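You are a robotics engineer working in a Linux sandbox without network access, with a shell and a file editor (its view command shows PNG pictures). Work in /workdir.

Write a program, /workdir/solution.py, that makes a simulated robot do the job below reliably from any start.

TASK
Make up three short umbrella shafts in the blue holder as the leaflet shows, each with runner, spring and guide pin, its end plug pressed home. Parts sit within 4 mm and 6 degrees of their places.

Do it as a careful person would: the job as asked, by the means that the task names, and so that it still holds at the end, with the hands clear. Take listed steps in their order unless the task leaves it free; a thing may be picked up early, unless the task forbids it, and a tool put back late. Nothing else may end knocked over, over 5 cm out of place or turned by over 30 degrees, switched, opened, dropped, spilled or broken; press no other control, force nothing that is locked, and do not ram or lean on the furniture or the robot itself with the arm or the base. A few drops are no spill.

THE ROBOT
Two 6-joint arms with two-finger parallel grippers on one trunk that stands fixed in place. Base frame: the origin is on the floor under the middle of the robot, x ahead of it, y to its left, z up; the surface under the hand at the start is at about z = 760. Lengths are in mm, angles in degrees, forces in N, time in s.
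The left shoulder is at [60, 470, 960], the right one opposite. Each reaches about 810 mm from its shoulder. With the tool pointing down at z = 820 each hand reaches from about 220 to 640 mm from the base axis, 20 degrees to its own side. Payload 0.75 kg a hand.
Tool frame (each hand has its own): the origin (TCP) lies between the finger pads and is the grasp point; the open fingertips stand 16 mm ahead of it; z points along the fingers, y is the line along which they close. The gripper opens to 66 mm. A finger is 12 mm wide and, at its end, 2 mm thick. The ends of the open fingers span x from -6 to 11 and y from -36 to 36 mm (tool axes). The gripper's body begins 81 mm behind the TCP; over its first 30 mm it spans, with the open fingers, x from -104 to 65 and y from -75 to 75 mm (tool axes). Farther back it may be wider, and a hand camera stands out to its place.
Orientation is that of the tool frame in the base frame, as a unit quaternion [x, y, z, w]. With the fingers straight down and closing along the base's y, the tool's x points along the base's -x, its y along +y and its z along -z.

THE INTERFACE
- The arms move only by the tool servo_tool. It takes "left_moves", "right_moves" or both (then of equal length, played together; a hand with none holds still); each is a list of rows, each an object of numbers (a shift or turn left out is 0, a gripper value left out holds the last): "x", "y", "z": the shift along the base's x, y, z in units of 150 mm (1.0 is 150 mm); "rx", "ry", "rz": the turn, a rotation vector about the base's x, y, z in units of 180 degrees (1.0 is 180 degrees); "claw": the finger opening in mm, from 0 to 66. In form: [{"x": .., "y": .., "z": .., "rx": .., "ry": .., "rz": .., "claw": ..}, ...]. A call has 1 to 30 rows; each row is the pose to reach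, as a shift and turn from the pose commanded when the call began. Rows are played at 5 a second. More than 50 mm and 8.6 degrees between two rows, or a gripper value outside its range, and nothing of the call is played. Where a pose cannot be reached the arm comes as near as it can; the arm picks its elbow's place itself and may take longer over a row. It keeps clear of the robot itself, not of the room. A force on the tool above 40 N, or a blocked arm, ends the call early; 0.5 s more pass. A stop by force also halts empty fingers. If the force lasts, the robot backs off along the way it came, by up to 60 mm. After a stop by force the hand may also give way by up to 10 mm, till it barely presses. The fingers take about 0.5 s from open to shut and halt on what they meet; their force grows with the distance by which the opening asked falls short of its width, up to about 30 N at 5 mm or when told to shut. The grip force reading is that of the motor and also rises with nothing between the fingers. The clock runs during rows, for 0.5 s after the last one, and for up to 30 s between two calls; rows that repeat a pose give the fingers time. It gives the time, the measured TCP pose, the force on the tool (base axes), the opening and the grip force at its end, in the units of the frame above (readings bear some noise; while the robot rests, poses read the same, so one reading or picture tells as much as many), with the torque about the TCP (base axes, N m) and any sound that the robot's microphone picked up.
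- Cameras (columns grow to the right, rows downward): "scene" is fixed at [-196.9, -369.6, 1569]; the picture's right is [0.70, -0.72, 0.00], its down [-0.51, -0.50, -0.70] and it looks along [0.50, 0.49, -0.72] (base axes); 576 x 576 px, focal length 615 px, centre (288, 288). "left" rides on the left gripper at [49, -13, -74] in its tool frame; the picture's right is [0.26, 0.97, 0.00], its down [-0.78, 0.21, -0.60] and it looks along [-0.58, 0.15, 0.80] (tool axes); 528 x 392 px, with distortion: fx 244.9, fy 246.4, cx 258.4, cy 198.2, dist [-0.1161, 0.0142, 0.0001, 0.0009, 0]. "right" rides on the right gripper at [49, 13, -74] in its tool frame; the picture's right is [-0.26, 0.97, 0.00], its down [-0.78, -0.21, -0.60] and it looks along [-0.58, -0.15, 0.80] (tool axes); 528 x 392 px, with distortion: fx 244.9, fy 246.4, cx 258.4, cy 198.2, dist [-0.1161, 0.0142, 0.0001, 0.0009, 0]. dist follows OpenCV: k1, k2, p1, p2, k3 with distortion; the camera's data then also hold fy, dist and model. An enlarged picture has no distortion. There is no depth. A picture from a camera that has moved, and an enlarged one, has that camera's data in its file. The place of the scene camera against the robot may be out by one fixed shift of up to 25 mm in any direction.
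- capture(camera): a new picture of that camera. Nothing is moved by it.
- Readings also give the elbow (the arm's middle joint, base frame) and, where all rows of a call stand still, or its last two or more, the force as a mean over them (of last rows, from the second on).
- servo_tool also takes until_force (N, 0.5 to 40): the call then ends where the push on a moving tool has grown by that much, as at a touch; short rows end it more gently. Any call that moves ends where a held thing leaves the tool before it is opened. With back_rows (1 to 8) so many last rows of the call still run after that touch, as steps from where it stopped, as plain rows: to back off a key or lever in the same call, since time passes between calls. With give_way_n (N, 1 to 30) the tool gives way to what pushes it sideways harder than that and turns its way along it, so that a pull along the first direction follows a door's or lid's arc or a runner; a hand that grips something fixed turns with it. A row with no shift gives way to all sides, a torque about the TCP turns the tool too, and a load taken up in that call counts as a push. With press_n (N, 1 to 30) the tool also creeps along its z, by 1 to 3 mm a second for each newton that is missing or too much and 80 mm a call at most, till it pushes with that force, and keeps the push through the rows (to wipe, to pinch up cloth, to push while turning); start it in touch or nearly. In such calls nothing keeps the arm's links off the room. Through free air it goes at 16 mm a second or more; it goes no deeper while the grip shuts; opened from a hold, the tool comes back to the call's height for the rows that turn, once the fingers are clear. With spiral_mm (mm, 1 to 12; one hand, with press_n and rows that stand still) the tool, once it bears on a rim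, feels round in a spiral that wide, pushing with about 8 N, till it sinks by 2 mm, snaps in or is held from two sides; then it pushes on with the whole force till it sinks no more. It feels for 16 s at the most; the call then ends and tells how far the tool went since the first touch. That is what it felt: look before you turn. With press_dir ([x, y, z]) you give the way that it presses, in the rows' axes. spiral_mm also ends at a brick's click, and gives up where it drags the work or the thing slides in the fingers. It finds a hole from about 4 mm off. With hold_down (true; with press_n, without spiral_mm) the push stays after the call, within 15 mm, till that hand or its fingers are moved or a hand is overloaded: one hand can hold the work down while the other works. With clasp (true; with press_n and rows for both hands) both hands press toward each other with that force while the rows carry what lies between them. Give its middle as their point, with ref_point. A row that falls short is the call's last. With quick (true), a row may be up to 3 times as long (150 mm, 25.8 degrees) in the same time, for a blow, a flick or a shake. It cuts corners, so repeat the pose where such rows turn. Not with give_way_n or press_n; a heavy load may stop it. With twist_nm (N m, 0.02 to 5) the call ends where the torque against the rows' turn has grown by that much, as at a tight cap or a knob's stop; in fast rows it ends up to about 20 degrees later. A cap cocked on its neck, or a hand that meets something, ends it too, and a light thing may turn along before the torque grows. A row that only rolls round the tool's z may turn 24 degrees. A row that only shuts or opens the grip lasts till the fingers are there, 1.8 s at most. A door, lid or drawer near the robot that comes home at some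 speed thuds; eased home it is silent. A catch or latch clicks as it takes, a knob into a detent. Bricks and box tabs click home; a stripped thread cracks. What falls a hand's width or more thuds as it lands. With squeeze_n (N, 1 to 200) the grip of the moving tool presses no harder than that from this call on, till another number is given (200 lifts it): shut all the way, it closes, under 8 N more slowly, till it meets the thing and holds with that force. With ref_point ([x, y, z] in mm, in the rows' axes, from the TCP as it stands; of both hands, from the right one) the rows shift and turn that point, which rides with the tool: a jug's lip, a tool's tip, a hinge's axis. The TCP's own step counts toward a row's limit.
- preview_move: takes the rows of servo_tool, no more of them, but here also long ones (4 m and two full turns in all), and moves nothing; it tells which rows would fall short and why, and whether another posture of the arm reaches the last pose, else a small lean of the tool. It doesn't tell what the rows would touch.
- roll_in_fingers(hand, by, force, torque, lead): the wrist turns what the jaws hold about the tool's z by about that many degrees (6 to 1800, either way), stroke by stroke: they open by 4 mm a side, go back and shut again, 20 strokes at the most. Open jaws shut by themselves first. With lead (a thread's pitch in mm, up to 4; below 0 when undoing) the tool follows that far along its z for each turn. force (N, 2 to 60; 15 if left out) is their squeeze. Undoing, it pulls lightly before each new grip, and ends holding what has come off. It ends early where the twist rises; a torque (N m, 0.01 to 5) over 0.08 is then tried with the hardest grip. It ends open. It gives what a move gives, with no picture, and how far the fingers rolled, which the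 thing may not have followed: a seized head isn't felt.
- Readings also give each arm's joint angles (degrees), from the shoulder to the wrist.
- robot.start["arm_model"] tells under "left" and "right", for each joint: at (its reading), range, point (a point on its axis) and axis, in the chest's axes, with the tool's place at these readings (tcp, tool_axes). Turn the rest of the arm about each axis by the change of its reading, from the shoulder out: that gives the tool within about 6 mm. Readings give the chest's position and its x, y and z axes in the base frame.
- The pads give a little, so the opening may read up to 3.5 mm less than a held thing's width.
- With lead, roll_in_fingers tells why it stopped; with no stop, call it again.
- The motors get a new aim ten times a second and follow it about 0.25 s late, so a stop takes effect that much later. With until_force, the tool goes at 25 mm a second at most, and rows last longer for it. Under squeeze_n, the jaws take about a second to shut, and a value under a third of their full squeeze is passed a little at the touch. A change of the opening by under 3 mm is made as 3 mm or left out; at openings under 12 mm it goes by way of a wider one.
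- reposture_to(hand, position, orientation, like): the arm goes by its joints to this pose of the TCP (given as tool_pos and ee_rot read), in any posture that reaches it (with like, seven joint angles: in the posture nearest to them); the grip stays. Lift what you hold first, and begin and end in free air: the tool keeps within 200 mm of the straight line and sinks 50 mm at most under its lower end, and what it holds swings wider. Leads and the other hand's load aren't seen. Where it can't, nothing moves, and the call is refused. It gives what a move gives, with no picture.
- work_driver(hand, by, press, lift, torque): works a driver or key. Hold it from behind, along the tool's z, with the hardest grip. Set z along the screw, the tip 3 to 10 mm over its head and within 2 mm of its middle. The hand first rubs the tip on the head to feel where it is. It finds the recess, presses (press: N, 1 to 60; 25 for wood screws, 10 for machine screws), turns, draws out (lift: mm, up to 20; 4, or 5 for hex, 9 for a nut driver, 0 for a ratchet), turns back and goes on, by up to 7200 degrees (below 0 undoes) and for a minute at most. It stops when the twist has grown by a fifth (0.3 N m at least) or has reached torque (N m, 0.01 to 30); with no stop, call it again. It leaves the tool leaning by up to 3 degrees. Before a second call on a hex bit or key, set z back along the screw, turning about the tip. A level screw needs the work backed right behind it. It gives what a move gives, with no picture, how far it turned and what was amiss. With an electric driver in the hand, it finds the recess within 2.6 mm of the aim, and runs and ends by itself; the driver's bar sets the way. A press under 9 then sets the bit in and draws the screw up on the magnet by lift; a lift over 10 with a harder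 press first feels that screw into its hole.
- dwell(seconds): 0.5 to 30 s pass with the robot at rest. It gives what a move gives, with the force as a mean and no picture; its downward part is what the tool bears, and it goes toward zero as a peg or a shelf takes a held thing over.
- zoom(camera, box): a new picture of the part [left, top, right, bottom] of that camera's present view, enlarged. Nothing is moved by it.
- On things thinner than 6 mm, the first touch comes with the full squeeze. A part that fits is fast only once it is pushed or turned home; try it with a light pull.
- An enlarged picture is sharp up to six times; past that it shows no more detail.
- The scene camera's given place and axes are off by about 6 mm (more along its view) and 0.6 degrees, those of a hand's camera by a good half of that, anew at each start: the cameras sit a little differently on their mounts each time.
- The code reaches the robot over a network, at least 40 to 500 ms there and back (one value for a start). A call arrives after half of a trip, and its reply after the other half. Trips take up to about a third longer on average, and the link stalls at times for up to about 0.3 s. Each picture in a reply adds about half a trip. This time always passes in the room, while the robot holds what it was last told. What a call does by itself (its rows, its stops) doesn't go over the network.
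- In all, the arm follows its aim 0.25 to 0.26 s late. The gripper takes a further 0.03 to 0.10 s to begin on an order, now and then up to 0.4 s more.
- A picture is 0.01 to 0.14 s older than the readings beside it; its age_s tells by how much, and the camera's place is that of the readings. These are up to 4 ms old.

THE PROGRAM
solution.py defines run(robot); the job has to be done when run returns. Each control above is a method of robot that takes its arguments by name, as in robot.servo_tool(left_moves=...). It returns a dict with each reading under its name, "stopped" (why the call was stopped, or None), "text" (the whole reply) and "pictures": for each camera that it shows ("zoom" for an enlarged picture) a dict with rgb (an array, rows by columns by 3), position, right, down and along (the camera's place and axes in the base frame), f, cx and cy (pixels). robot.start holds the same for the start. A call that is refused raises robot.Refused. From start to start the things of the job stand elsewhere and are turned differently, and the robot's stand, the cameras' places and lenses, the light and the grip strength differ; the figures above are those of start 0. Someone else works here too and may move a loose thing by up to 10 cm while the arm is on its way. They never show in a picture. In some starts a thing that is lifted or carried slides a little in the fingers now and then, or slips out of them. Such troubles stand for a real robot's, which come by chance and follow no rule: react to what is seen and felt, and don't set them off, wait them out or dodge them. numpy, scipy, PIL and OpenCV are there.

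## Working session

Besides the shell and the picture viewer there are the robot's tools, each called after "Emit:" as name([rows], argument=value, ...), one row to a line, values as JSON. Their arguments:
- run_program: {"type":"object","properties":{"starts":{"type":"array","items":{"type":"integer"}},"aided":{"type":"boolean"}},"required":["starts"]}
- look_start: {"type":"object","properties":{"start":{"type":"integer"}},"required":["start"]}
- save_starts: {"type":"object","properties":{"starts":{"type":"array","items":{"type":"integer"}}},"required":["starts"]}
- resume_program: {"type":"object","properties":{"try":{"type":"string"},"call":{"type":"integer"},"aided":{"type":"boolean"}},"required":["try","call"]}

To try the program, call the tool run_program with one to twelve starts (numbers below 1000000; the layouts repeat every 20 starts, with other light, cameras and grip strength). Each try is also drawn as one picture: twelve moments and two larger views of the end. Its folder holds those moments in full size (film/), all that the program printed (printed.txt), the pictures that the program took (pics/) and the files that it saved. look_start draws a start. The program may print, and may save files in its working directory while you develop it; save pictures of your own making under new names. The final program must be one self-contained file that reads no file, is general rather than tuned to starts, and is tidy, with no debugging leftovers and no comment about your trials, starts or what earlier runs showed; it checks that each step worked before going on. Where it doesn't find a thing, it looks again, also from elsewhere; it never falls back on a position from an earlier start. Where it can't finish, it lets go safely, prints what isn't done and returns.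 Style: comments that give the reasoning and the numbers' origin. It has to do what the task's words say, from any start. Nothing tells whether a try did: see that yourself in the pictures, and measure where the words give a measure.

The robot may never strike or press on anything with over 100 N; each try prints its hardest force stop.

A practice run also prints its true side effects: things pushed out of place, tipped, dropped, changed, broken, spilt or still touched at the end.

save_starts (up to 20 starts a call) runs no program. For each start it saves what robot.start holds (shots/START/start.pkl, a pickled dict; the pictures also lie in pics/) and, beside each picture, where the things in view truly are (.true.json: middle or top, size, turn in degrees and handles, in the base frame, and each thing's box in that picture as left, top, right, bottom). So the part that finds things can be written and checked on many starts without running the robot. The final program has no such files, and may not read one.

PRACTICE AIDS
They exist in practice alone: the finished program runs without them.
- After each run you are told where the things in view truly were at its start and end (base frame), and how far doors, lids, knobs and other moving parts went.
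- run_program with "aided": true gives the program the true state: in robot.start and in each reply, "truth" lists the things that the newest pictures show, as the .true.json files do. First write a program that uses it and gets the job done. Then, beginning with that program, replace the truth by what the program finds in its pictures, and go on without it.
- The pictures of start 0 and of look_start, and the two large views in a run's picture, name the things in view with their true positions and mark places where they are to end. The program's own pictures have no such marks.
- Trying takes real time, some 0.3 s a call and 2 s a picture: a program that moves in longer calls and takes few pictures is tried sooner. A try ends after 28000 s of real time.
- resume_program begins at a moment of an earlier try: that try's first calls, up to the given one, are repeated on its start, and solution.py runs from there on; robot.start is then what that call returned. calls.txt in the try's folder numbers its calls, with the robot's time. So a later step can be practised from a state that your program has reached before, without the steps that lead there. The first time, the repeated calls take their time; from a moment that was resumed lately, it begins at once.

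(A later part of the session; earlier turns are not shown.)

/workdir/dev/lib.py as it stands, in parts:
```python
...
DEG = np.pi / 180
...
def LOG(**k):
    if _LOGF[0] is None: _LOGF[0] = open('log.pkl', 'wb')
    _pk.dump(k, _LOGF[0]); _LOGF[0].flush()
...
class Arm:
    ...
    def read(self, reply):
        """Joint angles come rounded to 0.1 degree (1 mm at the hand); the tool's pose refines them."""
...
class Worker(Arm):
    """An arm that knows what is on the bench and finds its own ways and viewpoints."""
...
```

```bash
cd /workdir/dev; cat src/40_plan*; cat x2.py x3.py build.py devlog.py ed.py
```

```text
# ---------------------------------------------------------------- planning
FAR = 40.0         # clearances are not told apart beyond this
TRAVEL_ROOM = 14   # kept on free moves: the arm strays by up to half of it


class Thing:
    """A shape at a pose on the bench."""

    def __init__(self, shape, T):
        self.shape, self.T = shape, T

    def skin(self):
        return apply(self.T, self.shape.skin)

    def hides(self, X, eye):
        R, p = self.T[:3, :3], self.T[:3, 3]
        return np.any([solid.crossed((X - p) @ R, (eye - p) @ R) for solid in self.shape.solids], 0)


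class Fixture:
    """A shape that is only to be kept clear of."""

    def __init__(self, solids, spacing):
        self.solids, self.skin = solids, np.concatenate([s.skin(spacing) for s in solids])


def distances(solid, T, cloud, floor=True):
    """For each pose T of a solid, its distance from a cloud of points and from the bench top."""
    nearest = np.full(len(T), FAR)
    if floor:
        nearest = np.minimum(nearest, apply(T, solid.corners)[..., 2].min(1))
    middle = apply(T, [solid.middle])[:, 0]
    apart = np.sum(middle ** 2, 1)[:, None] - 2 * middle @ cloud.T + np.sum(cloud ** 2, 1)
    i, j = np.nonzero(apart < (solid.radius + FAR) ** 2)
    local = np.einsum("nk,nkl->nl", cloud[j] - T[i, :3, 3], T[i, :3, :3])
    np.minimum.at(nearest, i, solid.heights(local).max(1).astype(float))
    return nearest


def between(a, b):
    """Postures on the joint-space line from a to b, about 12 mm of hand travel apart."""
    return np.linspace(a, b, int(norm((b - a) * JOINT_LEVER) / 12) + 2)


class Worker(Arm):
    """An arm that knows what is on the bench and finds its own ways and viewpoints."""

    def __init__(self, robot, side, things):
        super().__init__(robot, side)
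        self.things = things

    def bodies(self, q, opening=None):
        """The arm's solids, each with its pose at these readings."""
        forearm, T = self.chain.links(q)
        hand = PALM + fingers(round(self.opening if opening is None else opening))
        return [(FOREARM_BODY, forearm)] + [(solid, T) for solid in hand]

    def skin(self):
        return np.concatenate([apply(T, solid.skin(20)) for solid, T in self.bodies(self.q)])

    def hides(self, X, eye):
        return np.any([solid.crossed((X - T[:3, 3]) @ T[:3, :3], (eye - T[:3, 3]) @ T[:3, :3])
                       for solid, T in self.bodies(self.q)], 0)

    def cloud(self, *ignored):
        return np.concatenate([t.skin() for t in self.things if t is not self.held and t not in ignored])

    def room(self, q, cloud, opening=None, loaded=True, floor=True):
        """Clearance of the arm, and of what it holds, in each of these postures."""
        bodies = self.bodies(q, opening)
        if self.held and loaded:
            bodies += [(solid, self.chain.tool(q) @ self.hold) for solid in self.held.shape.solids]
        return np.min([distances(solid, T, cloud, floor) for solid, T in bodies], 0)

    def meets_other(self, q, opening=None):
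        return self.room(q, self.other.skin(), opening, floor=False) < 28

    def route(self, goal, opening=None, around_other=True):
        """Postures that lead to the goal without touching anything, or None."""
        cloud, ends = self.cloud(), np.array([self.q, goal])
        at_ends = self.room(ends, cloud, opening) - 1

        def free(a, b):
            q = between(a, b)
            # Close to a cramped end there cannot be more room than that end has.
            need = np.minimum(np.min(at_ends + 0.1 * norm((q[:, None] - ends) * JOINT_LEVER), 1), TRAVEL_ROOM)
            return all(np.all(self.room(q[part], cloud, opening) >= need[part])
                       and not (around_other and self.meets_other(q[part], opening).any())
                       for part in (slice(1, None, 5), slice(1, None)))

        if free(*ends):
            return [goal]
        # Detours: both ends raised and drawn back toward the shoulder, or one posture in between.
        T = self.chain.tool(ends)
        back = unit((self.chain.base[:3, 3] - T[:, :3, 3]) * [1, 1, 0])
        ways = [self.chain.joints(shifted(T, back * b + UP * np.maximum(z - T[:, 2, 3:], 0)))
                for z in (120, 180, 240, 300) for b in (0, 60, 120)]
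        middle = self.chain.tool(ends[0] + (goal - ends[0]) * RNG.uniform(0.1, 0.9, (80, 6)))
        ways += list(self.chain.joints(shifted(middle, RNG.normal([-40, 0, 70], 70, (80, 3))))[:, None])
        ways = [np.vstack([self.q, way, goal]) for way in ways if joint_room(way).min() > 0]
        for way in sorted(ways, key=lambda w: norm(np.diff(w, axis=0) * JOINT_LEVER).sum()):
            if all(free(a, b) for a, b in zip(way, way[1:])):
                return list(way[1:])
        return None

    def go(self, goals, claw=None):
        """Goes to the first of these postures that it finds a way to, and tells which."""
        for index, goal in enumerate(goals[:6]):
            way = self.route(goal, claw)
            if way:
                if not self.sweep(*way, claw=claw):
                    raise Trouble(f"the {self.side} arm was stopped on its way")
                return index
        raise Trouble(f"no free way for the {self.side} arm")

    def park(self):
        """Draws back to its own side, high and near the shoulder."""
        self.go(np.radians([[self.sign * waist, -20, 105, 0, 70, 0] for waist in (15, 0, 30)]))

    def viewpoints(self, points, distance, elevation=(20, 88), count=4000, share=1.0, subject=()):
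        """Reachable postures from which this share of the points is seen, and their eyes."""
        centre = (points.min(0) + points.max(0)) / 2
        ahead = centre - self.chain.base[:3, 3]
        R = facing(np.arctan2(ahead[1], ahead[0]) + RNG.uniform(-80, 80, count) * DEG,
                   RNG.uniform(elevation[0], elevation[1] + 25, count) * DEG, RNG.normal(0, 35, count) * DEG)
        # The band of the picture that lies above the fingertips.
        sight = unit(vec(RNG.uniform(-0.4, -0.05, count), RNG.uniform(-0.3, 0.3, count), 1))
        local = self.camera[:3, 3] + sight * RNG.uniform(*distance, (count, 1))
        T = pose(R, centre - (R @ local[..., None])[..., 0])
        q, eye = self.chain.joints(T), (T @ self.camera)[:, :3, 3]
        rise = np.degrees(np.arcsin(unit(eye - centre)[:, 2]))
        keep = (joint_room(q) > 2 * DEG) & (rise > elevation[0]) & (rise < elevation[1])
        q, T, eye = q[keep], T[keep], eye[keep]
        u = lens_pixels(self.lens, apply(inv(T @ self.camera), points))
        seen = np.all((u > 12) & (u < np.array(self.lens["rgb"].shape[1::-1]) - 12), -1)
        seen &= ~behind_fingers(apply(inv(T), points), self.camera[:3, 3], self.opening)
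        keep = seen.mean(1) >= share
        q, eye, seen = q[keep], eye[keep], seen[keep]
        for thing in self.things + [self.other]:
            if thing not in subject and thing is not self.held:
                seen &= ~thing.hides(points, eye[:, None])
        keep = seen.mean(1) >= share
        return q[keep], eye[keep]

    def go_best(self, q, cost, room=TRAVEL_ROOM):
        """Goes to the cheapest of these postures that has room."""
        q, cloud = q[np.argsort(cost)], self.cloud()
        for first in range(0, len(q), 30):
            batch = q[first:first + 30]
            batch = batch[(self.room(batch, cloud) > room) & ~self.meets_other(batch)]
            if len(batch):
                return self.go(batch)
        raise Trouble(f"no room for the {self.side} hand's camera")

    def travel(self, q):
        return norm((q - self.q) * JOINT_LEVER)


def run(robot):
    LOG(kind='start', start={k: v for k, v in robot.start.items() if k != 'pictures'})
    things = [Thing(HOLDER, np.eye(4)), Thing(LEAFLET, pose(np.eye(3), [-45, 115, 0])),
              Thing(Fixture([box([55, 400], [-600, 0], [0, 50]), box([-180, 40], [-400, 330], [0, 35]), box([-20, 50], [-290, -140], [0, 56])], 15), np.eye(4))]
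    trunk = Thing(Fixture([box([-100, 110], [-200, 200], [0, 300])], 25), pose(np.eye(3), [-430, 0, 0])); things.append(trunk)
    L, R = Worker(robot, 'left', things), Worker(robot, 'right', things)
    L.other, R.other = R, L
    t = _tm.time()
    for a in (L, R): a.sweep(np.radians([a.sign * 15, -20, 105, 0, 70, 0]))
    calibrate(R); R.park(); trunk.T = shifted(trunk.T, R.chain.errors[:3])
    L.shoulder = L.shoulder + R.chain.errors[:3]; L.chain = Chain(L.shoulder)
    calibrate(L)
    print([a.calibrate().round(1) for a in (L, R)], _NV[0])
    a, b = L.chain.base[:3, 3], R.chain.base[:3, 3]
    Rz = turn(2, np.arctan2(-(a - b)[0], (a - b)[1])); W = pose(Rz, ((a + b) / 2) * [1, 1, 0] - Rz @ [60, 0, 760])
    LOG(kind='frame', W=W)
    for arm, tiles in ((L, [(-105, 230), (-110, 20)]), (R, [(30, 20), (-10, -190), (-105, -220)])):
        for x, y in tiles:
            pts = vec(*grid(x + np.linspace(-85, 85, 3), y + np.linspace(-120, 120, 4), [20])); dirs = []
            for k in range(3):
                q, eye = arm.viewpoints(pts, (250, 380), (70, 88) if k == 0 else (48, 70), count=6000, share=.9, subject=things)
                d = unit(eye - pts.mean(0)); cost = arm.travel(q) / 1000 + norm(eye - pts.mean(0)) / 300
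                if dirs: cost = cost - 3 * np.minimum(norm(d[:, None] - np.array(dirs)).min(1), .6)
                arm.go_best(q, cost, 25); v = View(arm, pts); dirs.append(unit(v.T[:3, 3] - pts.mean(0))); LOG(kind='tag', view=v.id, tag='survey')
        P = np.array([45, 0, 40.]); tol = np.array([.25, .25, 1, .7 * DEG, .7 * DEG, 5 * DEG]); out = []
        T0 = pose(facing(arm.sign * 20 * DEG, 40 * DEG), [0, -arm.sign * 30, 180]); arm.go([arm.chain.joints(T0)])
        for k in range(3):
            arm.glide(shifted(T0, -15 * UP)); e0 = gap(arm.T, shifted(T0, -15 * UP))[:3]
            T = shifted(T0, RNG.normal(0, 1, 3) - 15 * UP); n = _NC[0]; r = arm.settle(T, P, tol); n = _NC[0] - n
            T = shifted(arm.T, -5 * UP); arm.glide(T, 1.5); e = apply(arm.T, [P])[0] - apply(T, [P])[0]
            out.append(f'{e0.round(1)} {n}:{r:.1f} {e.round(1)}'); arm.glide(T0)
        print(arm.side, *out, sep=' | ')
        arm.park()
    print('time', _tm.time() - t)
def run(robot):
    L, R = Worker(robot, 'left', []), Worker(robot, 'right', [])
    L.other, R.other = R, L
    L.sweep(np.radians([-15, -20, 105, 0, 70, 0]))
    a = R; a.sweep(a.chain.joints(pose(facing(20 * DEG, 40 * DEG), [-10, -70, 200])))
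    f = open('out.txt', 'w'); print(a.q / DEG, file=f)
    def raw(d, n=1, hold=1, tag=''):
        d = np.radians(d); aims = a.aim + d * np.r_[np.linspace(0, 1, n + 1), [1] * hold][:, None]
        P = a.nominal.tool(aims); steps = gap(P[1:], P[0]) / ([150] * 3 + [np.pi] * 3); q = a.q
        r = robot.servo_tool(right_moves=[dict(zip(("x", "y", "z", "rx", "ry", "rz"), s)) for s in steps.tolist()]); a.read(r); a.aim = aims[-1]
        print(f'{tag}{n:2d} {r["t"]:5.1f}', ' | '.join((f'{d[j]/DEG:5.2f}' if d[j] else '     ') + (f' {(a.q-q)[j]/DEG:5.2f}' if abs(a.q-q)[j]>.035*DEG else '      ')+f' {(a.aim-a.q)[j]/DEG:5.2f}' for j in range(6)), file=f)
    for n in (1, 3, 10):
        raw([0, 3, 2.5, 0, 0, 0], 15); raw([0] * 6); raw([0, -1.7, 0, 0, 0, 0], n); raw([0] * 6); raw([0, -1.3, -2.5, 0, 0, 0], 15)
    for s in (1, -1):
        for k in range(9): raw([0, 0, 0, .12 * s, 0, 0])
    for s in (1, -1):
        for k in range(7): raw([0, 0, 0, .25 * s, 0, -.25 * s])
    for n in (1, 5):
        for s in (1, -1): raw([0, 0, 0, 1.2 * s, 0, 0], n)
        for s in (1, -1): raw([0, 0, 0, 0, 1.2 * s, 0], n)
        for s in (1, -1): raw([.7 * s, 0, 0, 0, 0, 0], n)
    f.close()
import glob,sys,re
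# build.py final | dev [extra files]
files=sorted(glob.glob('/workdir/dev/src/*.py'))
parts=[open(f).read() for f in files]
lib=parts[0]+open('/workdir/dev/devlog.py').read()+''.join(parts[1:])
open('/workdir/dev/lib.py','w').write(lib)
if len(sys.argv)>1:
    if sys.argv[1]=='final':
        s=''.join(l for l in ''.join(parts).splitlines(True) if '# DEV' not in l).rstrip()+'\n'
    else: s=lib+''.join(open(f).read() for f in sys.argv[2:])
    compile(s,'solution.py','exec'); open('/workdir/solution.py','w').write(s)
# DEV logging
import pickle as _pk, time as _tm
_LOGF = [None]; _NV = [0]
def LOG(**k):
    if _LOGF[0] is None: _LOGF[0] = open('log.pkl', 'wb')
    _pk.dump(k, _LOGF[0]); _LOGF[0].flush()
def LOGVIEW(v):
    v.id = _NV[0]; _NV[0] += 1; _NC[0] += 1
    p = dict(v.picture); p['rgb'] = cv2.imencode('.png', p['rgb'])[1].tobytes()
    LOG(kind='view', id=v.id, side=v.arm.side, q=v.q, opening=v.opening, tool=v.tool, T=v.T, picture=p, camera=v.arm.camera,
        other=(v.arm.other.T, v.arm.other.opening, v.arm.other.q), errors=v.arm.chain.errors, mount=v.arm.mount)


def LOGMOVE(a, start, path, steps, reply, touching):
    _NC[0] += 1
    for l in reply['text'].splitlines():
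        if any(k in l for k in ('sound', 'hear', 'thud', 'click', 'left the')): print('SOUND', _NC[0], l)
    LOG(kind='move', side=a.side, start=start, path=path, wound=a.wound, rows=steps, q=a.q, reply=reply, aim=a.aim, lag=a.lag.copy(), touching=touching, T=a.T, want=a.chain.tool(path[-1]), claw=a.claw, hold=a.hold, call=_NC[0])
_NC = [0]


def sub(p,*pairs):
    p='/workdir/dev/'+p if '/' in p or p.startswith('x') or p.startswith('t') else __import__('glob').glob('/workdir/dev/src/'+p+'*')[0]
    s=open(p).read()
    for a,b in zip(pairs[::2],pairs[1::2]):
        assert s.count(a)==1,(p,s.count(a),a)
        s=s.replace(a,b)
    open(p,'w').write(s)
def cut(p,a,b,new):
    p=__import__('glob').glob('/workdir/dev/src/'+p+'*')[0]; s=open(p).read()
    assert s.count(a)==1,(p,s.count(a),a)
    i=s.index(a); j=s.index(b,i+1) if b else len(s)
    open(p,'w').write(s[:i]+new+s[j:])
```

```bash
cd /workdir/dev; cat src/45_calib*; cat off.py
```

```text
# ------------------------------------------------------------- calibration
# The bench frame is the holder's. The joint readings are off by degrees, but
# steadily so: a few looks at the holder from different postures measure that.

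def find_plate(view):
    """The best match to a blue 52 x 210 rectangle near the bench top: its score and pose."""
    patch = vec(np.arange(-90, 91, 2.0)[:, None], np.arange(-130, 131, 2.0), 0)
    matches = []
    for height in np.arange(-36, 37, 12):
        X = vec(np.arange(-220, 221, 2.0)[:, None], np.arange(-330, 331, 2.0), height)
        top = X + PLATE_TOP * UP
        blue = sample(view.classes[..., BLUE].copy(), view.project(top)) * view.frames(top)
        for yaw in np.arange(-20, 21, 2) * DEG:
            outside = (np.abs(patch @ turn(2, yaw))[..., :2] - [26, 105]).max(-1)
            plate, border = outside < 0, (outside > 3) & (outside < 16)
            score = cv2.filter2D(blue, -1, plate / plate.sum() - border / border.sum(),
                                 borderType=cv2.BORDER_CONSTANT)
            matches.append((score.max(), pose(turn(2, yaw), X.reshape(-1, 3)[score.argmax()])))
    return max(matches, key=lambda match: match[0])


def sight_holder(arm, view, T):
    """Fits the holder, roughly at T, and adds the result to the arm's calibration."""
    # Its distance is the least certain, so the fit starts from three.
    sight = unit(T[:3, 3] - view.T[:3, 3])
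    T, info, share = max((fit_shape(HOLDER, shifted(T, sight * d), [7, 7, 10, 4 * DEG, 4 * DEG, 2 * DEG], [view],
                                    reaches=(8, 6, 3, 2, 1, 0.6)) for d in (-10, 0, 10)), key=lambda fit: fit[2])
    LOG(kind='holder', view=view.id, T=T, info=info, share=share)  # DEV
    if share < 0.62:
        return False
    cover = np.linalg.inv(info) + np.diag([0.06] * 3 + [0.04 * DEG] * 3) ** 2    # plus the readings' noise
    arm.sightings.append((view.q, inv(view.T) @ T, np.linalg.cholesky(np.linalg.inv(cover)).T))
    misfit = arm.calibrate()
    LOG(kind='calib', side=arm.side, misfit=misfit, errors=arm.chain.errors, shoulder=arm.shoulder)  # DEV
    if misfit.max() > 9:
        del arm.sightings[misfit.argmax()]
        arm.calibrate()
    return True


def find_holder(arm):
    """Looks about until the whole holder is in one picture."""
    places = itertools.cycle(vec([0, 60, 0, 0, -60], [30, 30, -130, 160, 0], 0))
    for _ in range(10):
        view = View(arm)
        score, T = find_plate(view)
        # A plate that runs on behind a finger could be taken for one a socket further along.
        if score > 0.5 and view.shows(apply(T, HOLDER.marks)).all() and sight_holder(arm, view, T):
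            return
        marks = HOLDER.marks * [1.6, 1.25, 1] + (T[:3, 3] if score > 0.2 else next(places))
        q, _ = arm.viewpoints(marks, (280, 380), (55, 88), subject=arm.things)
        arm.go_best(q, arm.travel(q), room=FAR - 1)
    raise Trouble("the blue holder was not found")


def calibrate(arm):
    find_holder(arm)
    tried = [arm.q]
    for _ in range(16):
        if len(arm.sightings) >= 9:
            return
        # Until four sightings are in, the hand may be centimetres off, so it stays high.
        sure = len(arm.sightings) >= 4
        distance, elevation = ((130, 280), (33, 88)) if sure else ((240, 320), (52, 88))
        q, eye = arm.viewpoints(HOLDER.marks * (1 if sure else 1.15), distance, elevation, count=8000,
                                subject=arm.things)
        # Choose the posture whose sighting would tell most about the errors.
        scale = np.hstack([np.tile(norm(eye)[:, None] / 1000, 3), np.full((len(q), 3), 0.1 * DEG)])
        seen = inv(arm.chain.tool(q) @ arm.camera)
        varied = [Chain(arm.shoulder, arm.chain.errors + e) for e in np.diag(Chain.SPREAD) * 1e-3]
        J = np.stack([gap(c.tool(q) @ nudged(arm.mount, c.seat) @ seen, np.eye(4)) / scale / 1e-3 for c in varied], 2)
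        gain = np.linalg.slogdet(np.eye(6) + J @ np.linalg.inv(arm.knowledge) @ np.swapaxes(J, 1, 2))[1]
        fresh = ramp(norm(q[:, None] - np.array(tried)).min(1), 0, 50 * DEG)
        arm.go_best(q, arm.travel(q) / 400 - gain * fresh, room=25 if sure else FAR - 1)
        tried.append(arm.q)
        view = View(arm, HOLDER.marks * (1.1 if sure else 1.5))
        sight_holder(arm, view, np.eye(4) if sure else find_plate(view)[1])
    raise Trouble(f"the {arm.side} arm's sightings of the holder do not agree")


import subprocess,sys; subprocess.run([sys.executable,'/workdir/dev/build.py'],check=True)
import lib, pickle, glob, types, time, json
from lib import *
from PIL import Image
lib.LOG=lambda **k:None
np.set_printoptions(precision=2,suppress=True,linewidth=220)
def rundir(r): return glob.glob(f'/workdir/runs/{int(r):03d}_*')[0]
def load(r):
    out=[]
    with open(rundir(r)+'/log.pkl','rb') as f:
        while True:
            try: out.append(pickle.load(f))
            except EOFError: return out
LENS={h:p for h,p in pickle.load(open('/workdir/shots/0/start.pkl','rb'))['pictures'].items()}
def mkview(e):
    v=View.__new__(View); v.arm=types.SimpleNamespace(camera=e['camera'],side=e['side'],lens=LENS[e['side']]); v.q=e['q']; v.opening=e['opening']; v.tool=e['tool']; v.T=e['T']; v.id=e['id']; v.e=e
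    p=dict(e['picture']); p['rgb']=cv2.imdecode(np.frombuffer(p['rgb'],np.uint8),1); v.load(p); return v
def views(L): return [e for e in L if e['kind']=='view']
def canvas(v,k=1,gamma=1):
    im=v.picture['rgb']
    if gamma!=1: im=(255*(im/255.)**gamma).astype(np.uint8)
    im=cv2.resize(im,None,fx=k,fy=k,interpolation=cv2.INTER_CUBIC); cv2.putText(im,str(v.id),(4,16),0,.5,(255,255,0),1); return im
def dots(im,v,X,col=(0,255,0),r=0):
    k=im.shape[1]/v.size[0]
    for u in (v.project(np.asarray(X,float))+.5)*k-.5:
        if np.abs(u).max()<5000: cv2.circle(im,tuple(np.round(u).astype(int).tolist()),r,col,-1)
    return im
def outline(im,v,shape,T,col=(0,255,0),r=0):
    X=apply(T,shape.edges(apply(inv(T),[v.T[:3,3]])[0])[0]); return dots(im,v,X[v.shows(X)],col,r)
def mont(ims,n,name='/tmp/a.png'):
    h=max(i.shape[0] for i in ims);w=max(i.shape[1] for i in ims)
    M=np.zeros((h*((len(ims)+n-1)//n),w*min(n,len(ims)),3),np.uint8)
    for k,i in enumerate(ims):
        if i.ndim==2: i=np.repeat(np.clip(i*255,0,255).astype(np.uint8)[...,None],3,2)
        M[k//n*h:k//n*h+i.shape[0],k%n*w:k%n*w+i.shape[1]]=i
    Image.fromarray(M).save(name)
def rundir(r):
    r=str(r).split('_'); return sorted(glob.glob(f'/workdir/runs/{int(r[0]):03d}_start'+(r[1] if len(r)>1 else '*')))[0]
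def tagged(L,*tags):
    V={e['id']:e for e in views(L)}; return [mkview(V[e['view']]) for e in L if e['kind']=='tag' and e['tag'] in tags]
def small(im,k): return cv2.resize(im,None,fx=k,fy=k,interpolation=cv2.INTER_AREA)
def rect(v,T,ax,val,ur,vr,k,step=10,gamma=.6):
    """rectify on plane axis ax=val of frame T; u,v = the remaining axes"""
    o=[i for i in range(3) if i!=ax]
    us=np.arange(ur[0]*k,ur[1]*k,np.sign(ur[1]-ur[0]))/k; vs=np.arange(vr[0]*k,vr[1]*k,np.sign(vr[1]-vr[0]))/k
    X=np.zeros((len(vs),len(us),3)); X[...,ax]=val; X[...,o[0]]=us; X[...,o[1]]=vs[:,None]
    X=X@T[:3,:3].T+T[:3,3]
    im=sample(v.picture['rgb'].astype(np.float32),v.project(X))*v.frames(X)[...,None]; im=(255*(im/255)**gamma).astype(np.uint8).copy()
    for i,u in enumerate(us):
        if abs(u/step-round(u/step))<1e-6: im[::4,i]=(0,255,255) if u else (255,0,0); cv2.putText(im,'%g'%u,(i-8,12),0,.35,(255,255,0),1)
    for i,u in enumerate(vs):
        if abs(u/step-round(u/step))<1e-6: im[i,::4]=(0,255,255) if u else (255,0,0); cv2.putText(im,'%g'%u,(0,i+3),0,.35,(255,255,0),1)
    return im
```

```bash
cd /workdir; ls runs; cat runs/008*/out.txt
```

```text
002_start0
003_start0
004_start0
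005_start0
006_start0
006_start2
007_start1
007_start10
007_start11
007_start12
007_start16
007_start3
007_start6
007_start9
008_start12
[ 58.52815458  17.07562148 100.98791037 -58.9076284   34.14572303
  81.1133717 ]
15  12.2             -0.23 |  3.00  3.28 -0.60 |  2.50  2.59 -0.09 |       -0.69  0.18 |       -0.99  0.10 |        0.40 -0.34
 1  13.1             -0.23 |             -0.62 |             -0.08 |              0.18 |              0.10 |             -0.35
 1  14.1             -0.19 | -1.70 -0.26 -2.06 |        0.05 -0.13 |        0.81 -0.63 |        0.32 -0.23 |       -0.49  0.14
 1  15.1             -0.19 |             -2.07 |             -0.12 |             -0.60 |             -0.24 |       -0.12  0.26
15  18.9       -0.09 -0.11 | -1.30 -1.49 -1.88 | -2.50 -1.92 -0.70 |        0.26 -0.86 |       -0.11 -0.13 |       -0.45  0.72
15  22.6             -0.10 |  3.00  1.73 -0.61 |  2.50  1.68  0.12 |       -0.55 -0.31 |        0.08 -0.21 |        0.96 -0.25
 1  23.6             -0.10 |             -0.61 |              0.12 |             -0.31 |             -0.21 |             -0.25
 3  25.0             -0.07 | -1.70 -0.16 -2.15 |        0.12  0.01 |             -0.32 |        0.11 -0.31 |       -0.20 -0.05
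 1  26.0             -0.08 |             -2.15 |              0.02 |             -0.31 |             -0.35 |             -0.03
15  29.7             -0.05 | -1.30 -1.65 -1.81 | -2.50 -1.47 -1.02 |        0.32 -0.63 |       -0.33 -0.02 |       -0.47  0.43
15  33.5        0.04 -0.09 |  3.00  1.63 -0.43 |  2.50  1.43  0.05 |        0.06 -0.69 |        0.21 -0.23 |        0.15  0.29
 1  34.5             -0.09 |             -0.43 |              0.05 |             -0.69 |             -0.23 |              0.29
10  37.2             -0.07 | -1.70       -2.14 |              0.02 |             -0.71 |        0.23 -0.46 |       -0.07  0.35
 1  38.2             -0.08 |             -2.13 |              0.02 |             -0.71 |             -0.46 |              0.35
15  42.0       -0.07 -0.01 | -1.30 -1.47 -1.96 | -2.50 -1.61 -0.87 |       -0.17 -0.54 |       -0.44 -0.02 |              0.35
 1  43.0             -0.00 |             -1.96 |             -0.86 |  0.12       -0.42 |             -0.02 |              0.36
 1  43.9             -0.01 |       -0.15 -1.80 |             -0.86 |  0.12 -0.25 -0.04 |       -0.04  0.03 |        0.28  0.07
 1  44.9             -0.01 |             -1.81 |       -0.04 -0.83 |  0.12  0.53 -0.45 |              0.06 |       -0.28  0.36
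 1  45.9             -0.01 |             -1.81 |             -0.84 |  0.12  0.07 -0.40 |              0.05 |              0.38
 1  46.9             -0.01 |             -1.79 |       -0.10 -0.73 |  0.12 -0.05 -0.23 |        0.20 -0.15 |        0.53 -0.14
 1  47.8             -0.01 |             -1.78 |             -0.74 |  0.12       -0.11 |             -0.15 |             -0.14
 1  48.8             -0.01 |             -1.77 |             -0.76 |  0.12        0.01 |             -0.14 |             -0.14
 1  49.8             -0.00 |             -1.77 |             -0.75 |  0.12 -0.13  0.26 |             -0.12 |        0.28 -0.42
 1  50.8             -0.02 |             -1.80 |       -0.04 -0.71 |  0.12  0.62 -0.24 |        0.04 -0.16 |       -0.28 -0.14
 1  51.7             -0.02 |             -1.80 |             -0.71 | -0.12       -0.36 |             -0.16 |             -0.14
 1  52.7             -0.02 |             -1.80 |             -0.71 | -0.12       -0.48 |             -0.16 |             -0.14
 1  53.7             -0.01 |             -1.82 |       -0.10 -0.61 | -0.12 -0.31 -0.29 |       -0.22  0.06 |       -0.20  0.06
 1  54.6             -0.01 |             -1.81 |             -0.60 | -0.12       -0.41 |              0.07 |              0.06
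 1  55.6             -0.01 |             -1.81 |             -0.60 | -0.12       -0.53 |              0.07 |              0.06
 1  56.6             -0.01 |             -1.81 |             -0.60 | -0.12       -0.65 |              0.07 |              0.06
 1  57.6             -0.04 |             -1.82 |             -0.61 | -0.12 -0.38 -0.39 |        0.10 -0.04 |        0.23 -0.17
 1  58.5             -0.03 |             -1.82 |             -0.63 | -0.12  0.08 -0.59 |             -0.06 |       -0.14 -0.02
 1  59.5             -0.03 |             -1.82 |             -0.63 | -0.12       -0.71 |             -0.06 |             -0.02
 1  60.5             -0.03 |             -1.81 |             -0.62 |  0.25       -0.48 |             -0.06 | -0.25 -0.07 -0.20
 1  61.5       -0.04  0.01 |             -1.84 |             -0.60 |  0.25  0.20 -0.43 |       -0.10  0.05 | -0.25 -0.68  0.23
 1  62.4              0.01 |             -1.83 |             -0.60 |  0.25       -0.18 |              0.04 | -0.25       -0.02
 1  63.4              0.01 |             -1.83 |             -0.60 |  0.25        0.07 |              0.04 | -0.25       -0.27
 1  64.4              0.02 |             -1.80 |             -0.63 |  0.25        0.33 |        0.10 -0.05 | -0.25       -0.50
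 1  65.4        0.07 -0.05 |             -1.81 |             -0.61 |  0.25        0.56 |        0.07 -0.12 | -0.25       -0.77
 1  66.3             -0.03 |             -1.80 |       -0.12 -0.49 |  0.25  1.58 -0.77 |        0.10 -0.21 | -0.25 -1.24  0.22
 1  67.3             -0.03 |             -1.81 |       -0.08 -0.41 | -0.25       -1.03 |             -0.25 |  0.25        0.44
 1  68.3             -0.04 |       -0.05 -1.76 |        0.06 -0.47 | -0.25 -0.77 -0.51 |             -0.24 |  0.25  0.72 -0.02
 1  69.3             -0.04 |             -1.77 |             -0.46 | -0.25       -0.75 |             -0.24 |  0.25        0.23
 1  70.2             -0.04 |             -1.77 |             -0.46 | -0.25       -1.00 |             -0.24 |  0.25        0.48
 1  71.2             -0.03 |        0.05 -1.81 |       -0.04 -0.42 | -0.25 -0.84 -0.42 |             -0.21 |  0.25  0.68  0.05
 1  72.2             -0.03 |             -1.81 |             -0.42 | -0.25       -0.67 |             -0.21 |  0.25        0.30
 1  73.2             -0.03 |             -1.82 |             -0.41 | -0.25 -0.69 -0.23 |             -0.24 |  0.25  0.72 -0.16
 1  74.1             -0.03 |             -1.78 |        0.04 -0.45 |  1.20  1.59 -0.62 |        0.08 -0.32 |       -0.64  0.47
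 1  75.1             -0.01 |             -1.81 |             -0.43 | -1.20 -1.30 -0.52 |       -0.14 -0.18 |        0.10  0.37
 1  76.1             -0.04 |             -1.81 |             -0.42 |       -0.37 -0.15 |  1.20  1.02  0.00 |        0.63 -0.26
 1  77.1             -0.03 |             -1.80 |             -0.45 |        0.69 -0.84 | -1.20 -0.59 -0.61 |       -1.01  0.76
 1  78.0  0.70  0.44  0.23 |             -1.78 |             -0.44 |       -0.33 -0.51 |       -0.49 -0.12 |        0.43  0.33
 1  79.0 -0.70 -0.14 -0.33 |             -1.76 |             -0.46 |             -0.51 |        0.14 -0.26 |              0.36
 5  80.8       -0.08 -0.25 |             -1.79 |       -0.04 -0.43 |  1.20  1.03 -0.34 |             -0.24 |              0.34
 5  82.5             -0.26 |       -0.05 -1.74 |             -0.43 | -1.20 -0.91 -0.63 |        0.08 -0.32 |        0.18  0.16
 5  84.3       -0.12 -0.14 |             -1.76 |             -0.42 |       -0.42 -0.21 |  1.20  0.59  0.29 |        0.31 -0.15
 5  86.1             -0.13 |             -1.76 |             -0.41 |        0.28 -0.49 | -1.20 -0.40 -0.50 |       -0.24  0.09
 5  87.9  0.70  0.47  0.10 |       -0.04 -1.72 |             -0.41 |        0.42 -0.91 |       -0.09 -0.41 |       -0.59  0.67
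 5  89.7 -0.70 -0.29 -0.31 |             -1.71 |             -0.42 |       -1.06  0.15 |       -0.35 -0.06 |        1.05 -0.38
```

View /workdir/start0/pics/000_scene.png

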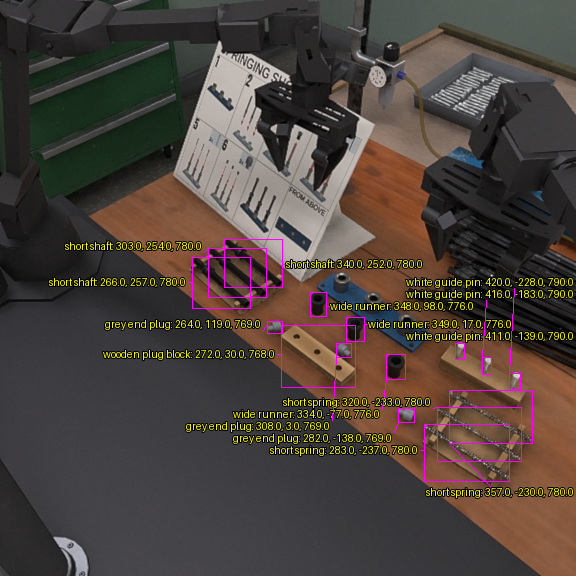

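```bash
cd /workdir/dev; cat > x4.py <<'EOF'


def run(robot):
    L, R = Worker(robot, 'left', []), Worker(robot, 'right', [])
    a = R; f = open('out.txt', 'w')
    def raw(d, n=1, hold=1):
        steps = np.array(d) * np.r_[np.linspace(0, 1, n + 1)[1:], [1] * hold][:, None] / ([150] * 3 + [180] * 3); q = a.q
        r = robot.servo_tool(right_moves=[dict(zip(("x", "y", "z", "rx", "ry", "rz"), s)) for s in steps.tolist()]); a.read(r)
        LOG(kind='raw', rows=steps, q=a.q, reply=r)
        return (a.q - q) / DEG
    raw([60, -60, -100, 0, 0, 0], 8); print(a.q / DEG, file=f)
    for k, big, small in ((5, 4, .06), (2, 30, .15), (0, 20, .15), (4, 5, .06), (3, 5, .06)):
        e = np.eye(6)[k]; raw(e * big, 10)
        D = np.array([raw(e * small) for _ in range(36)])
        print('axis', k, file=f)
        for j in range(6): print(j, ''.join(f'{100*x:4.0f}' if abs(x) > .03 else '   .' for x in D[:, j]), file=f)
    f.close()
EOF
python3 build.py dev x4.py
```

```text
(no output)
```

Emit:
run_program(starts=[12], aided=true)

```text
start 12: the program ran to its end; ended at 192 s after 186 calls; force stops 0; side effects: none; picture: runs/009_start12/film.png
truly, at the start (base frame, mm): short shaft middle [266.0, 170.0, 780.0], turned -2.0 degrees; wide runner middle [341.0, 45.0, 776.0], turned 73.0 degrees; short spring middle [286.0, -259.0, 780.0], turned 0.0 degrees; white guide pin middle [407.0, -258.0, 790.0], turned -89.0 degrees; short shaft middle [303.0, 169.0, 780.0], turned -2.0 degrees; wide runner middle [235.0, 30.0, 776.0], turned 30.0 degrees; short spring middle [323.0, -259.0, 780.0], turned 0.0 degrees; white guide pin middle [408.0, -303.0, 790.0], turned -89.0 degrees; short shaft middle [340.0, 168.0, 780.0], turned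 -2.0 degrees; wide runner middle [351.0, -113.0, 776.0], turned -78.0 degrees; short spring middle [360.0, -259.0, 780.0], turned 0.0 degrees; white guide pin middle [409.0, -348.0, 790.0], turned -89.0 degrees; grey end plug middle [414.0, 59.0, 769.0], turned 93.0 degrees; grey end plug middle [318.0, -61.0, 769.0], turned -137.0 degrees; grey end plug middle [300.0, -168.0, 769.0], turned -94.0 degrees; wooden guide block middle [409.0, -303.0, 772.0], turned -89.0 degrees
truly, at the end (base frame, mm): short shaft middle [266.0, 170.0, 780.0], turned -2.0 degrees; wide runner middle [341.0, 45.0, 776.0], turned 73.0 degrees; short spring middle [286.0, -259.0, 780.0], turned 0.0 degrees; white guide pin middle [407.0, -258.0, 790.0], turned -89.0 degrees; short shaft middle [303.0, 169.0, 780.0], turned -2.0 degrees; wide runner middle [235.0, 30.0, 776.0], turned 30.0 degrees; short spring middle [323.0, -259.0, 780.0], turned 0.0 degrees; white guide pin middle [408.0, -303.0, 790.0], turned -89.0 degrees; short shaft middle [340.0, 168.0, 780.0], turned -2.0 degrees; wide runner middle [351.0, -113.0, 776.0], turned -78.0 degrees; short spring middle [360.0, -259.0, 780.0], turned 0.0 degrees; white guide pin middle [409.0, -348.0, 790.0], turned -89.0 degrees; grey end plug middle [414.0, 59.0, 769.0], turned 93.0 degrees; grey end plug middle [318.0, -61.0, 769.0], turned -137.0 degrees; grey end plug middle [300.0, -168.0, 769.0], turned -94.0 degrees; wooden guide block middle [409.0, -303.0, 772.0], turned -89.0 degrees
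```

```bash
cd /workdir; cat runs/009*/out.txt
```

```text
[21.93222821 12.69277115 90.75803435 -0.10797726 77.1473811  21.71182373]
axis 5
0    .   .   .   .   .   .   .   .   .   .   .   .   .   .   .   .   .   .   .   .   .   .   .   .   .   .   .   .   .   .   .   .   .   .   .   .
1    .   .   .   .   .   .   .   .   .   .  12   .   .   .   .   .   .   .   .   .   .   .   .   .   .   4   .   .   .   .   .   .   .   .   .   .
2    .   .   .   .   .   .   .   .   .   .   .   .   .   .   .   .   .   .   .   .   .   .   .   .   .  -3   .   .   .   .   5   .   .   .   .   .
3    .   .   .   .   .   .   .   .   .   .   .   .   .   .   .   . -31   .   .   .   .   .   .   .   .   .   .   .   .   .  14   .   .   .   .   .
4    .   .   .   .   .   .   .   .   .   .   .   .   .   .   .   .   .   .   .   .   .   .   .   .   .  11   .   .   .   . -18   .   .   .   .   .
5    .   .   .   . -38   .   .   .   .   . -33   .   .   .   .   .  -7 -10   .   . -27   .   .   .   . -22 -15   .   .   . -29  -6   .   .   .   .
axis 2
0    .   .   .   .   .   .   .   .   .   .   .   .   .   .   .   .   .   .   .   .   .   .   .   .   .   .   .   .   .   .   .   .   .   .   .   .
1    .  -7   .   .   .   .   .   .   .   .   .   .   .   .   .  -4   .   .   .   .   .   .   .   .   .   .   .   .   .   .   .   .   .   .   .   .
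2    .  -5   . -12   .   .   .   .   .   .   . -20   .   .  -5   .  -6   .   .   .   .   .   .   .   .   .   .   .   .   .   .  -5   . -27   .   .
3    .   .   .   .   .   .   .   .   .   .   .   .   .   .   .   .   .   .   .   .   .   .   .   .   .   .   .   .   .   .   .   .   .   .   .   .
4    .  19   .   .   .   .   .   .   7   .   .  10   .   .   3   .   9   .   .   .   .   .   .   .   .   .   .   .   .   7   .   .   .  27   .   .
5    .   .   .   .   .   .   .   .   .   .   .   .   .   .   .   .   .   .   .   .   .   .   .   .   .   .   .   .   .   .   .   .   .   .   .   .
axis 0
0    .   .   .   .   . -17   .   .   .   .   .   .   .   .   .   .   .   .   .   .   .   .   .   .   .   .   .   .   .   .   .   .   .   .   .   .
1    .   .  22   .   .   3   .   .   .  13   .  19   .   .   .  11   .   .   .   .   .   .   .   .   .   .   .   .   3   .  19   .   .   .   .   .
2    .   . -13   .   .  -8   .   .   . -23   . -12   .   .   . -31   .   .   .   .   .   .   .   .   .   .   .  -5   .   . -33   .   .   .  -4   .
3    .   .   .   .   .   .   .   .   .   .   .   .   .   .   .   .   .   .   .   .   .   .   .   .   .   .   .   .   .   .   .   .   .   .   .   .
4    .   .   .   .   .   .   .   .   .   7   .   .   .   .   .  20   .   .   .   .   .   .   .   .   .   .   .   .   .   .   4   .   .   .   4   .
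5    .   .   .   .   . -13   .   .   .   .   .   .   .   .   .   .   .   .   .   .   .   .   .   .   .   .   .   .   .   .   .   .   .   .   .   .
axis 4
0    .  -5   . -10   .   .   .   .  -6   .   .   5   .   .   .   .   . -13   .   .   .   .   .   .   .   .   .   .   .   .   .   .   . -12   .   .
1    .  18   .  14   .   8   .   .  17   .   .  31   .   .   .   .   .   .   6  10   .   7   .   .   .   .  32   .   .   .   .  11   .   .   .   .
2    .  -7   . -50   .   .   .   .  -8   .   . -29 -11  -9   .   .   .   . -14   .   . -22   .   3   .   . -54   .   .   .   .  -5   .   .   . -12
3    .  10   .  12   .   .   .   .  11   .   .  -5   .   .   .   .   .  10   .   .   .  12   .   .   .   .   .   .   .   .   .   .   .  12   .   4
4    .   .   .  50   .   .   .   .   .   .   .  55   9   9   .   .   .   9   9   .   .  17   .   .   .   .  71   .   .   4   .   .   .  14   .   4
5    .   .   . -10   .   .   .   . -14   .   .   .   .   .  -6   .   . -11   .   .   .   5   .   .   .   .  -5   .   .   .  -6   .   . -11   .   .
axis 3
0    .  -9   . -23   .   .   .   .   .   .   .  -3  -6   .   .   .   .   .   .   .   . -22   .   .  -4   .   .   .   . -26   .   .   .   .   .   .
1    .   4   .   .   .   .   .   .   .   .   .   .   .   .   .   .   .   .   .   .   .   .   .   .   .   .   .   .   .   .  -8   .   .   .   .   .
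2    .   .   .  10   .   .   .   .   .   .   .   .  21   .   .   .   .   .   .   .   .   5   .   .   4   .   .   .   .   .  26   .   .   .   .   .
3    .   .   .  41   .   .   .   .   .   .   .   6  41   .   .   .   .   .   .   .   .  47   .   .   6   .   .   .   .  45   .   .   .   .   .   .
4    .   .   . -11   .   .   .   .   .   .   .   . -13   .   .   .   .   .   .   .   . -14   .   . -23   .   .   .   .   .  -7   .   .   .   .   .
5    .   7   . -39   .   .   .   .   .   .   .   . -10   .   .   .   .   .   .   .   . -28   .  -5  -8   .   .   .   . -29   .   .   .   .   .   .
```

```bash
cd /workdir/dev; cat > x4.py <<'EOF'


def run(robot):
    L, R = Worker(robot, 'left', []), Worker(robot, 'right', [])
    a = R; f = open('out.txt', 'w')
    def rows(S):
        steps = np.array(S) / ([150] * 3 + [180] * 3); q = a.q
        r = robot.servo_tool(right_moves=[dict(zip(("x", "y", "z", "rx", "ry", "rz"), s)) for s in steps.tolist()]); a.read(r)
        LOG(kind='raw', rows=steps, q=a.q, reply=r)
        return (a.q - q) / DEG
    def raw(d, n=1, hold=1): return rows(np.array(d) * np.r_[np.linspace(0, 1, n + 1)[1:], [1] * hold][:, None])
    def show(t, D):
        print(t, file=f); D = np.array(D)
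        for j in range(6): print(j, ''.join(f'{100*x:4.0f}' if abs(x) > .03 else '   .' for x in D[:, j]), file=f)
    raw([60, -60, -100, 0, 0, 0], 8); print(a.q / DEG, file=f)
    show('zero', [raw([0] * 6) for k in range(20)])
    show('tiny', [raw([0, 0, .01 * (-1) ** k, 0, 0, 0]) for k in range(20)])
    show('tiny rot', [raw([0, 0, 0, 0, 0, .02 * (-1) ** k]) for k in range(20)])
    show('zero long', [raw([0] * 6, 1, 15) for k in range(8)])
    out = np.array([8, 12, 30, 2, 2, 3.]); shape = np.r_[np.linspace(0, 1, 5)[1:], 1, np.linspace(1, 0, 11)[1:], 0, 0][:, None]
    show('repeat', [rows(out * shape) for k in range(14)])
    show('shift y', [rows(out * shape + [0, .15, 0, 0, 0, 0]) for k in range(24)])
    show('shift x', [rows(out * shape + [.15, 0, 0, 0, 0, 0]) for k in range(24)])
    f.close()
EOF
python3 build.py dev x4.py
```

```text
(no output)
```

Emit:
run_program(starts=[12], aided=true)

```text
start 12: the program ran to its end; ended at 337 s after 131 calls; force stops 0; side effects: none; picture: runs/010_start12/film.png
truly, at the start (base frame, mm): short shaft middle [266.0, 170.0, 780.0], turned -2.0 degrees; wide runner middle [341.0, 45.0, 776.0], turned 73.0 degrees; short spring middle [286.0, -259.0, 780.0], turned 0.0 degrees; white guide pin middle [407.0, -258.0, 790.0], turned -89.0 degrees; short shaft middle [303.0, 169.0, 780.0], turned -2.0 degrees; wide runner middle [235.0, 30.0, 776.0], turned 30.0 degrees; short spring middle [323.0, -259.0, 780.0], turned 0.0 degrees; white guide pin middle [408.0, -303.0, 790.0], turned -89.0 degrees; short shaft middle [340.0, 168.0, 780.0], turned -2.0 degrees; wide runner middle [351.0, -113.0, 776.0], turned -78.0 degrees; short spring middle [360.0, -259.0, 780.0], turned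 0.0 degrees; white guide pin middle [409.0, -348.0, 790.0], turned -89.0 degrees; grey end plug middle [414.0, 59.0, 769.0], turned 93.0 degrees; grey end plug middle [318.0, -61.0, 769.0], turned -137.0 degrees; grey end plug middle [300.0, -168.0, 769.0], turned -94.0 degrees; wooden guide block middle [409.0, -303.0, 772.0], turned -89.0 degrees
truly, at the end (base frame, mm): short shaft middle [266.0, 170.0, 780.0], turned -2.0 degrees; wide runner middle [341.0, 45.0, 776.0], turned 73.0 degrees; short spring middle [286.0, -259.0, 780.0], turned 0.0 degrees; white guide pin middle [407.0, -258.0, 790.0], turned -89.0 degrees; short shaft middle [303.0, 169.0, 780.0], turned -2.0 degrees; wide runner middle [235.0, 30.0, 776.0], turned 30.0 degrees; short spring middle [323.0, -259.0, 780.0], turned 0.0 degrees; white guide pin middle [408.0, -303.0, 790.0], turned -89.0 degrees; short shaft middle [340.0, 168.0, 780.0], turned -2.0 degrees; wide runner middle [351.0, -113.0, 776.0], turned -78.0 degrees; short spring middle [360.0, -259.0, 780.0], turned 0.0 degrees; white guide pin middle [409.0, -348.0, 790.0], turned -89.0 degrees; grey end plug middle [414.0, 59.0, 769.0], turned 93.0 degrees; grey end plug middle [318.0, -61.0, 769.0], turned -137.0 degrees; grey end plug middle [300.0, -168.0, 769.0], turned -94.0 degrees; wooden guide block middle [409.0, -303.0, 772.0], turned -89.0 degrees
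```

```bash
cd /workdir; cat runs/010*/out.txt
```

```text
[21.95540573 12.60163262 90.8265567  -0.11252705 77.08187485 21.82831757]
zero
0    .   .   .   .   .   .   .   .   .   .   .   .   .   .   .   .   .   .   .   .
1    5   .   .   .   .   .   .   .   .   .   .   .   .   .   .   .   .   .   .   .
2    .   .   .   .   .   .   .   .   .   .   .   .   .   .   .   .   .   .   .   .
3    .   .   .   .   .   .   .   .   .   .   .   .   .   .   .   .   .   .   .   .
4    .   .   .   .   .   .   .   .   .   .   .   .   .   .   .   .   .   .   .   .
5    .   .   .   .   .   .   .   .   .   .   .   .   .   .   .   .   .   .   .   .
tiny
0    .   .   .   .   .   .   .   .   .   .   .   .   .   .   .   .   .   .   .   .
1    .   .   .   .   .   .   .   .   .   .   .   .   .   .   .   .   .   .   .   .
2    .   .   .   .   .   .   .   .   .   .   .   .   .   .   .   .   .   .   .   .
3    .   .   .   .   .   .   .   .   .   .   .   .   .   .   .   .   .   .   .   .
4    .   .   .   .   .   .   .   .   .   .   .   .   .   .   .   .   .   .   .   .
5    .   .   .   .   .   .   .   .   .   .   .   .   .   .   .   .   .   .   .   .
tiny rot
0    .   .   .   .   .   .   .   .   .   .   .   .   .   .   .   .   .   .   .   .
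1    .  13   .   3   .   .   7   .   .   .   .   .   .   .   .   .   .   .   .   .
2    .   .   .   .   .   .   .   .   .   .   .   .   .   .   .   .   .   .   .   .
3    .   .   .   .   .   .   .   .   .   .   .   .   .   .   .   .   .   .   .   .
4    .   .   . -14   .   .   4   .   .   .   .   .   .   .   .   .   .   .   .   .
5    .   .   .   .   .   .   .   .   .   .   .   .   .   .   .   .   .   .   .   .
zero long
0    .   .   .   .   .   .   .   .
1    .   .   .   .   .   .   .   .
2    .   .   .   .   .   .   .   .
3    .   .   .   .   .   .   .   .
4    .   .   .   .   .   .   .   .
5    .   .   .   .   .   .   .   .
repeat
0   -5   .   .   .   . -12   3   .   .   .  -4   5   .   9
1  145  -8 -20   7   5   7   4 -11 -15  19 -17   .   .  29
2  -51  11  16   .   . -11  -5   .  69 -64   .  29 -20  -9
3   22  -9   6 -16  28 -10   6  -8   .   .   .  18 -26  21
4   32  -6 -28  13 -16  27   . -14 -67  59  31 -39   8  -7
5  -37   .  22  23 -67  38 -31  43 -15 -10   9 -38  50 -36
shift y
0    .   .   .   .   .   .   .   .   5   .  -5   5  -4   .   7  -5   .  10   .   .   .   .   5 -10
1   -5   . -20  18 -11   .  21   4 -36  32 -27  24   8  15 -33 -19  35   4 -25  10   4 -22  26   5
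2    5 -28  64 -27  15 -22   . -35  68 -40   4   5 -39  -5  64  12 -77   7  14   .  -9  68 -55 -17
3   17 -19   9 -22  23   . -13   5   . -13 -14  25 -36  21  13  -4 -17  12  10 -15   4   .  14  13
4    5  23 -58  43 -25  19   3  26 -47  31 -13 -28  53 -17 -57  21  38  14   9 -23  14 -75  40  22
5    8   8 -11  29 -23  -6  -8  15  13  11  10 -22   .  10 -20  19  30 -29   9  28 -37   7 -10 -17
shift x
0    .  13  -6   4  -3  -3   .  -3  -7   5   .  -4   .   .   .   .   .   3  -7   .   .   .   .   .
1  -16  20 -19  18  -8  28   . -12 -12  18  -5 -17  13  12 -14  14  11 -16   .  -5  16   .   7  -4
2   23 -32  37 -48   .  -7  15  24 -31  -4   8  33 -21 -37  24  -3 -28  35  22 -14 -16   . -17  20
3  -29 -18  19   .  10   . -12  12   .   .  12  -8   . -25  29   . -33  21   4 -23  12  -9   6 -12
4   -3  23 -24  21  11   . -34  -6  31 -16  -8 -16   7  52 -42 -16  49 -33 -42  37   6   8 -10   9
5   40  19 -21 -15 -13   .   .  35  -8  -9 -17 -12  37 -29  23   7   3 -22  -9  20  20   .   . -31
```

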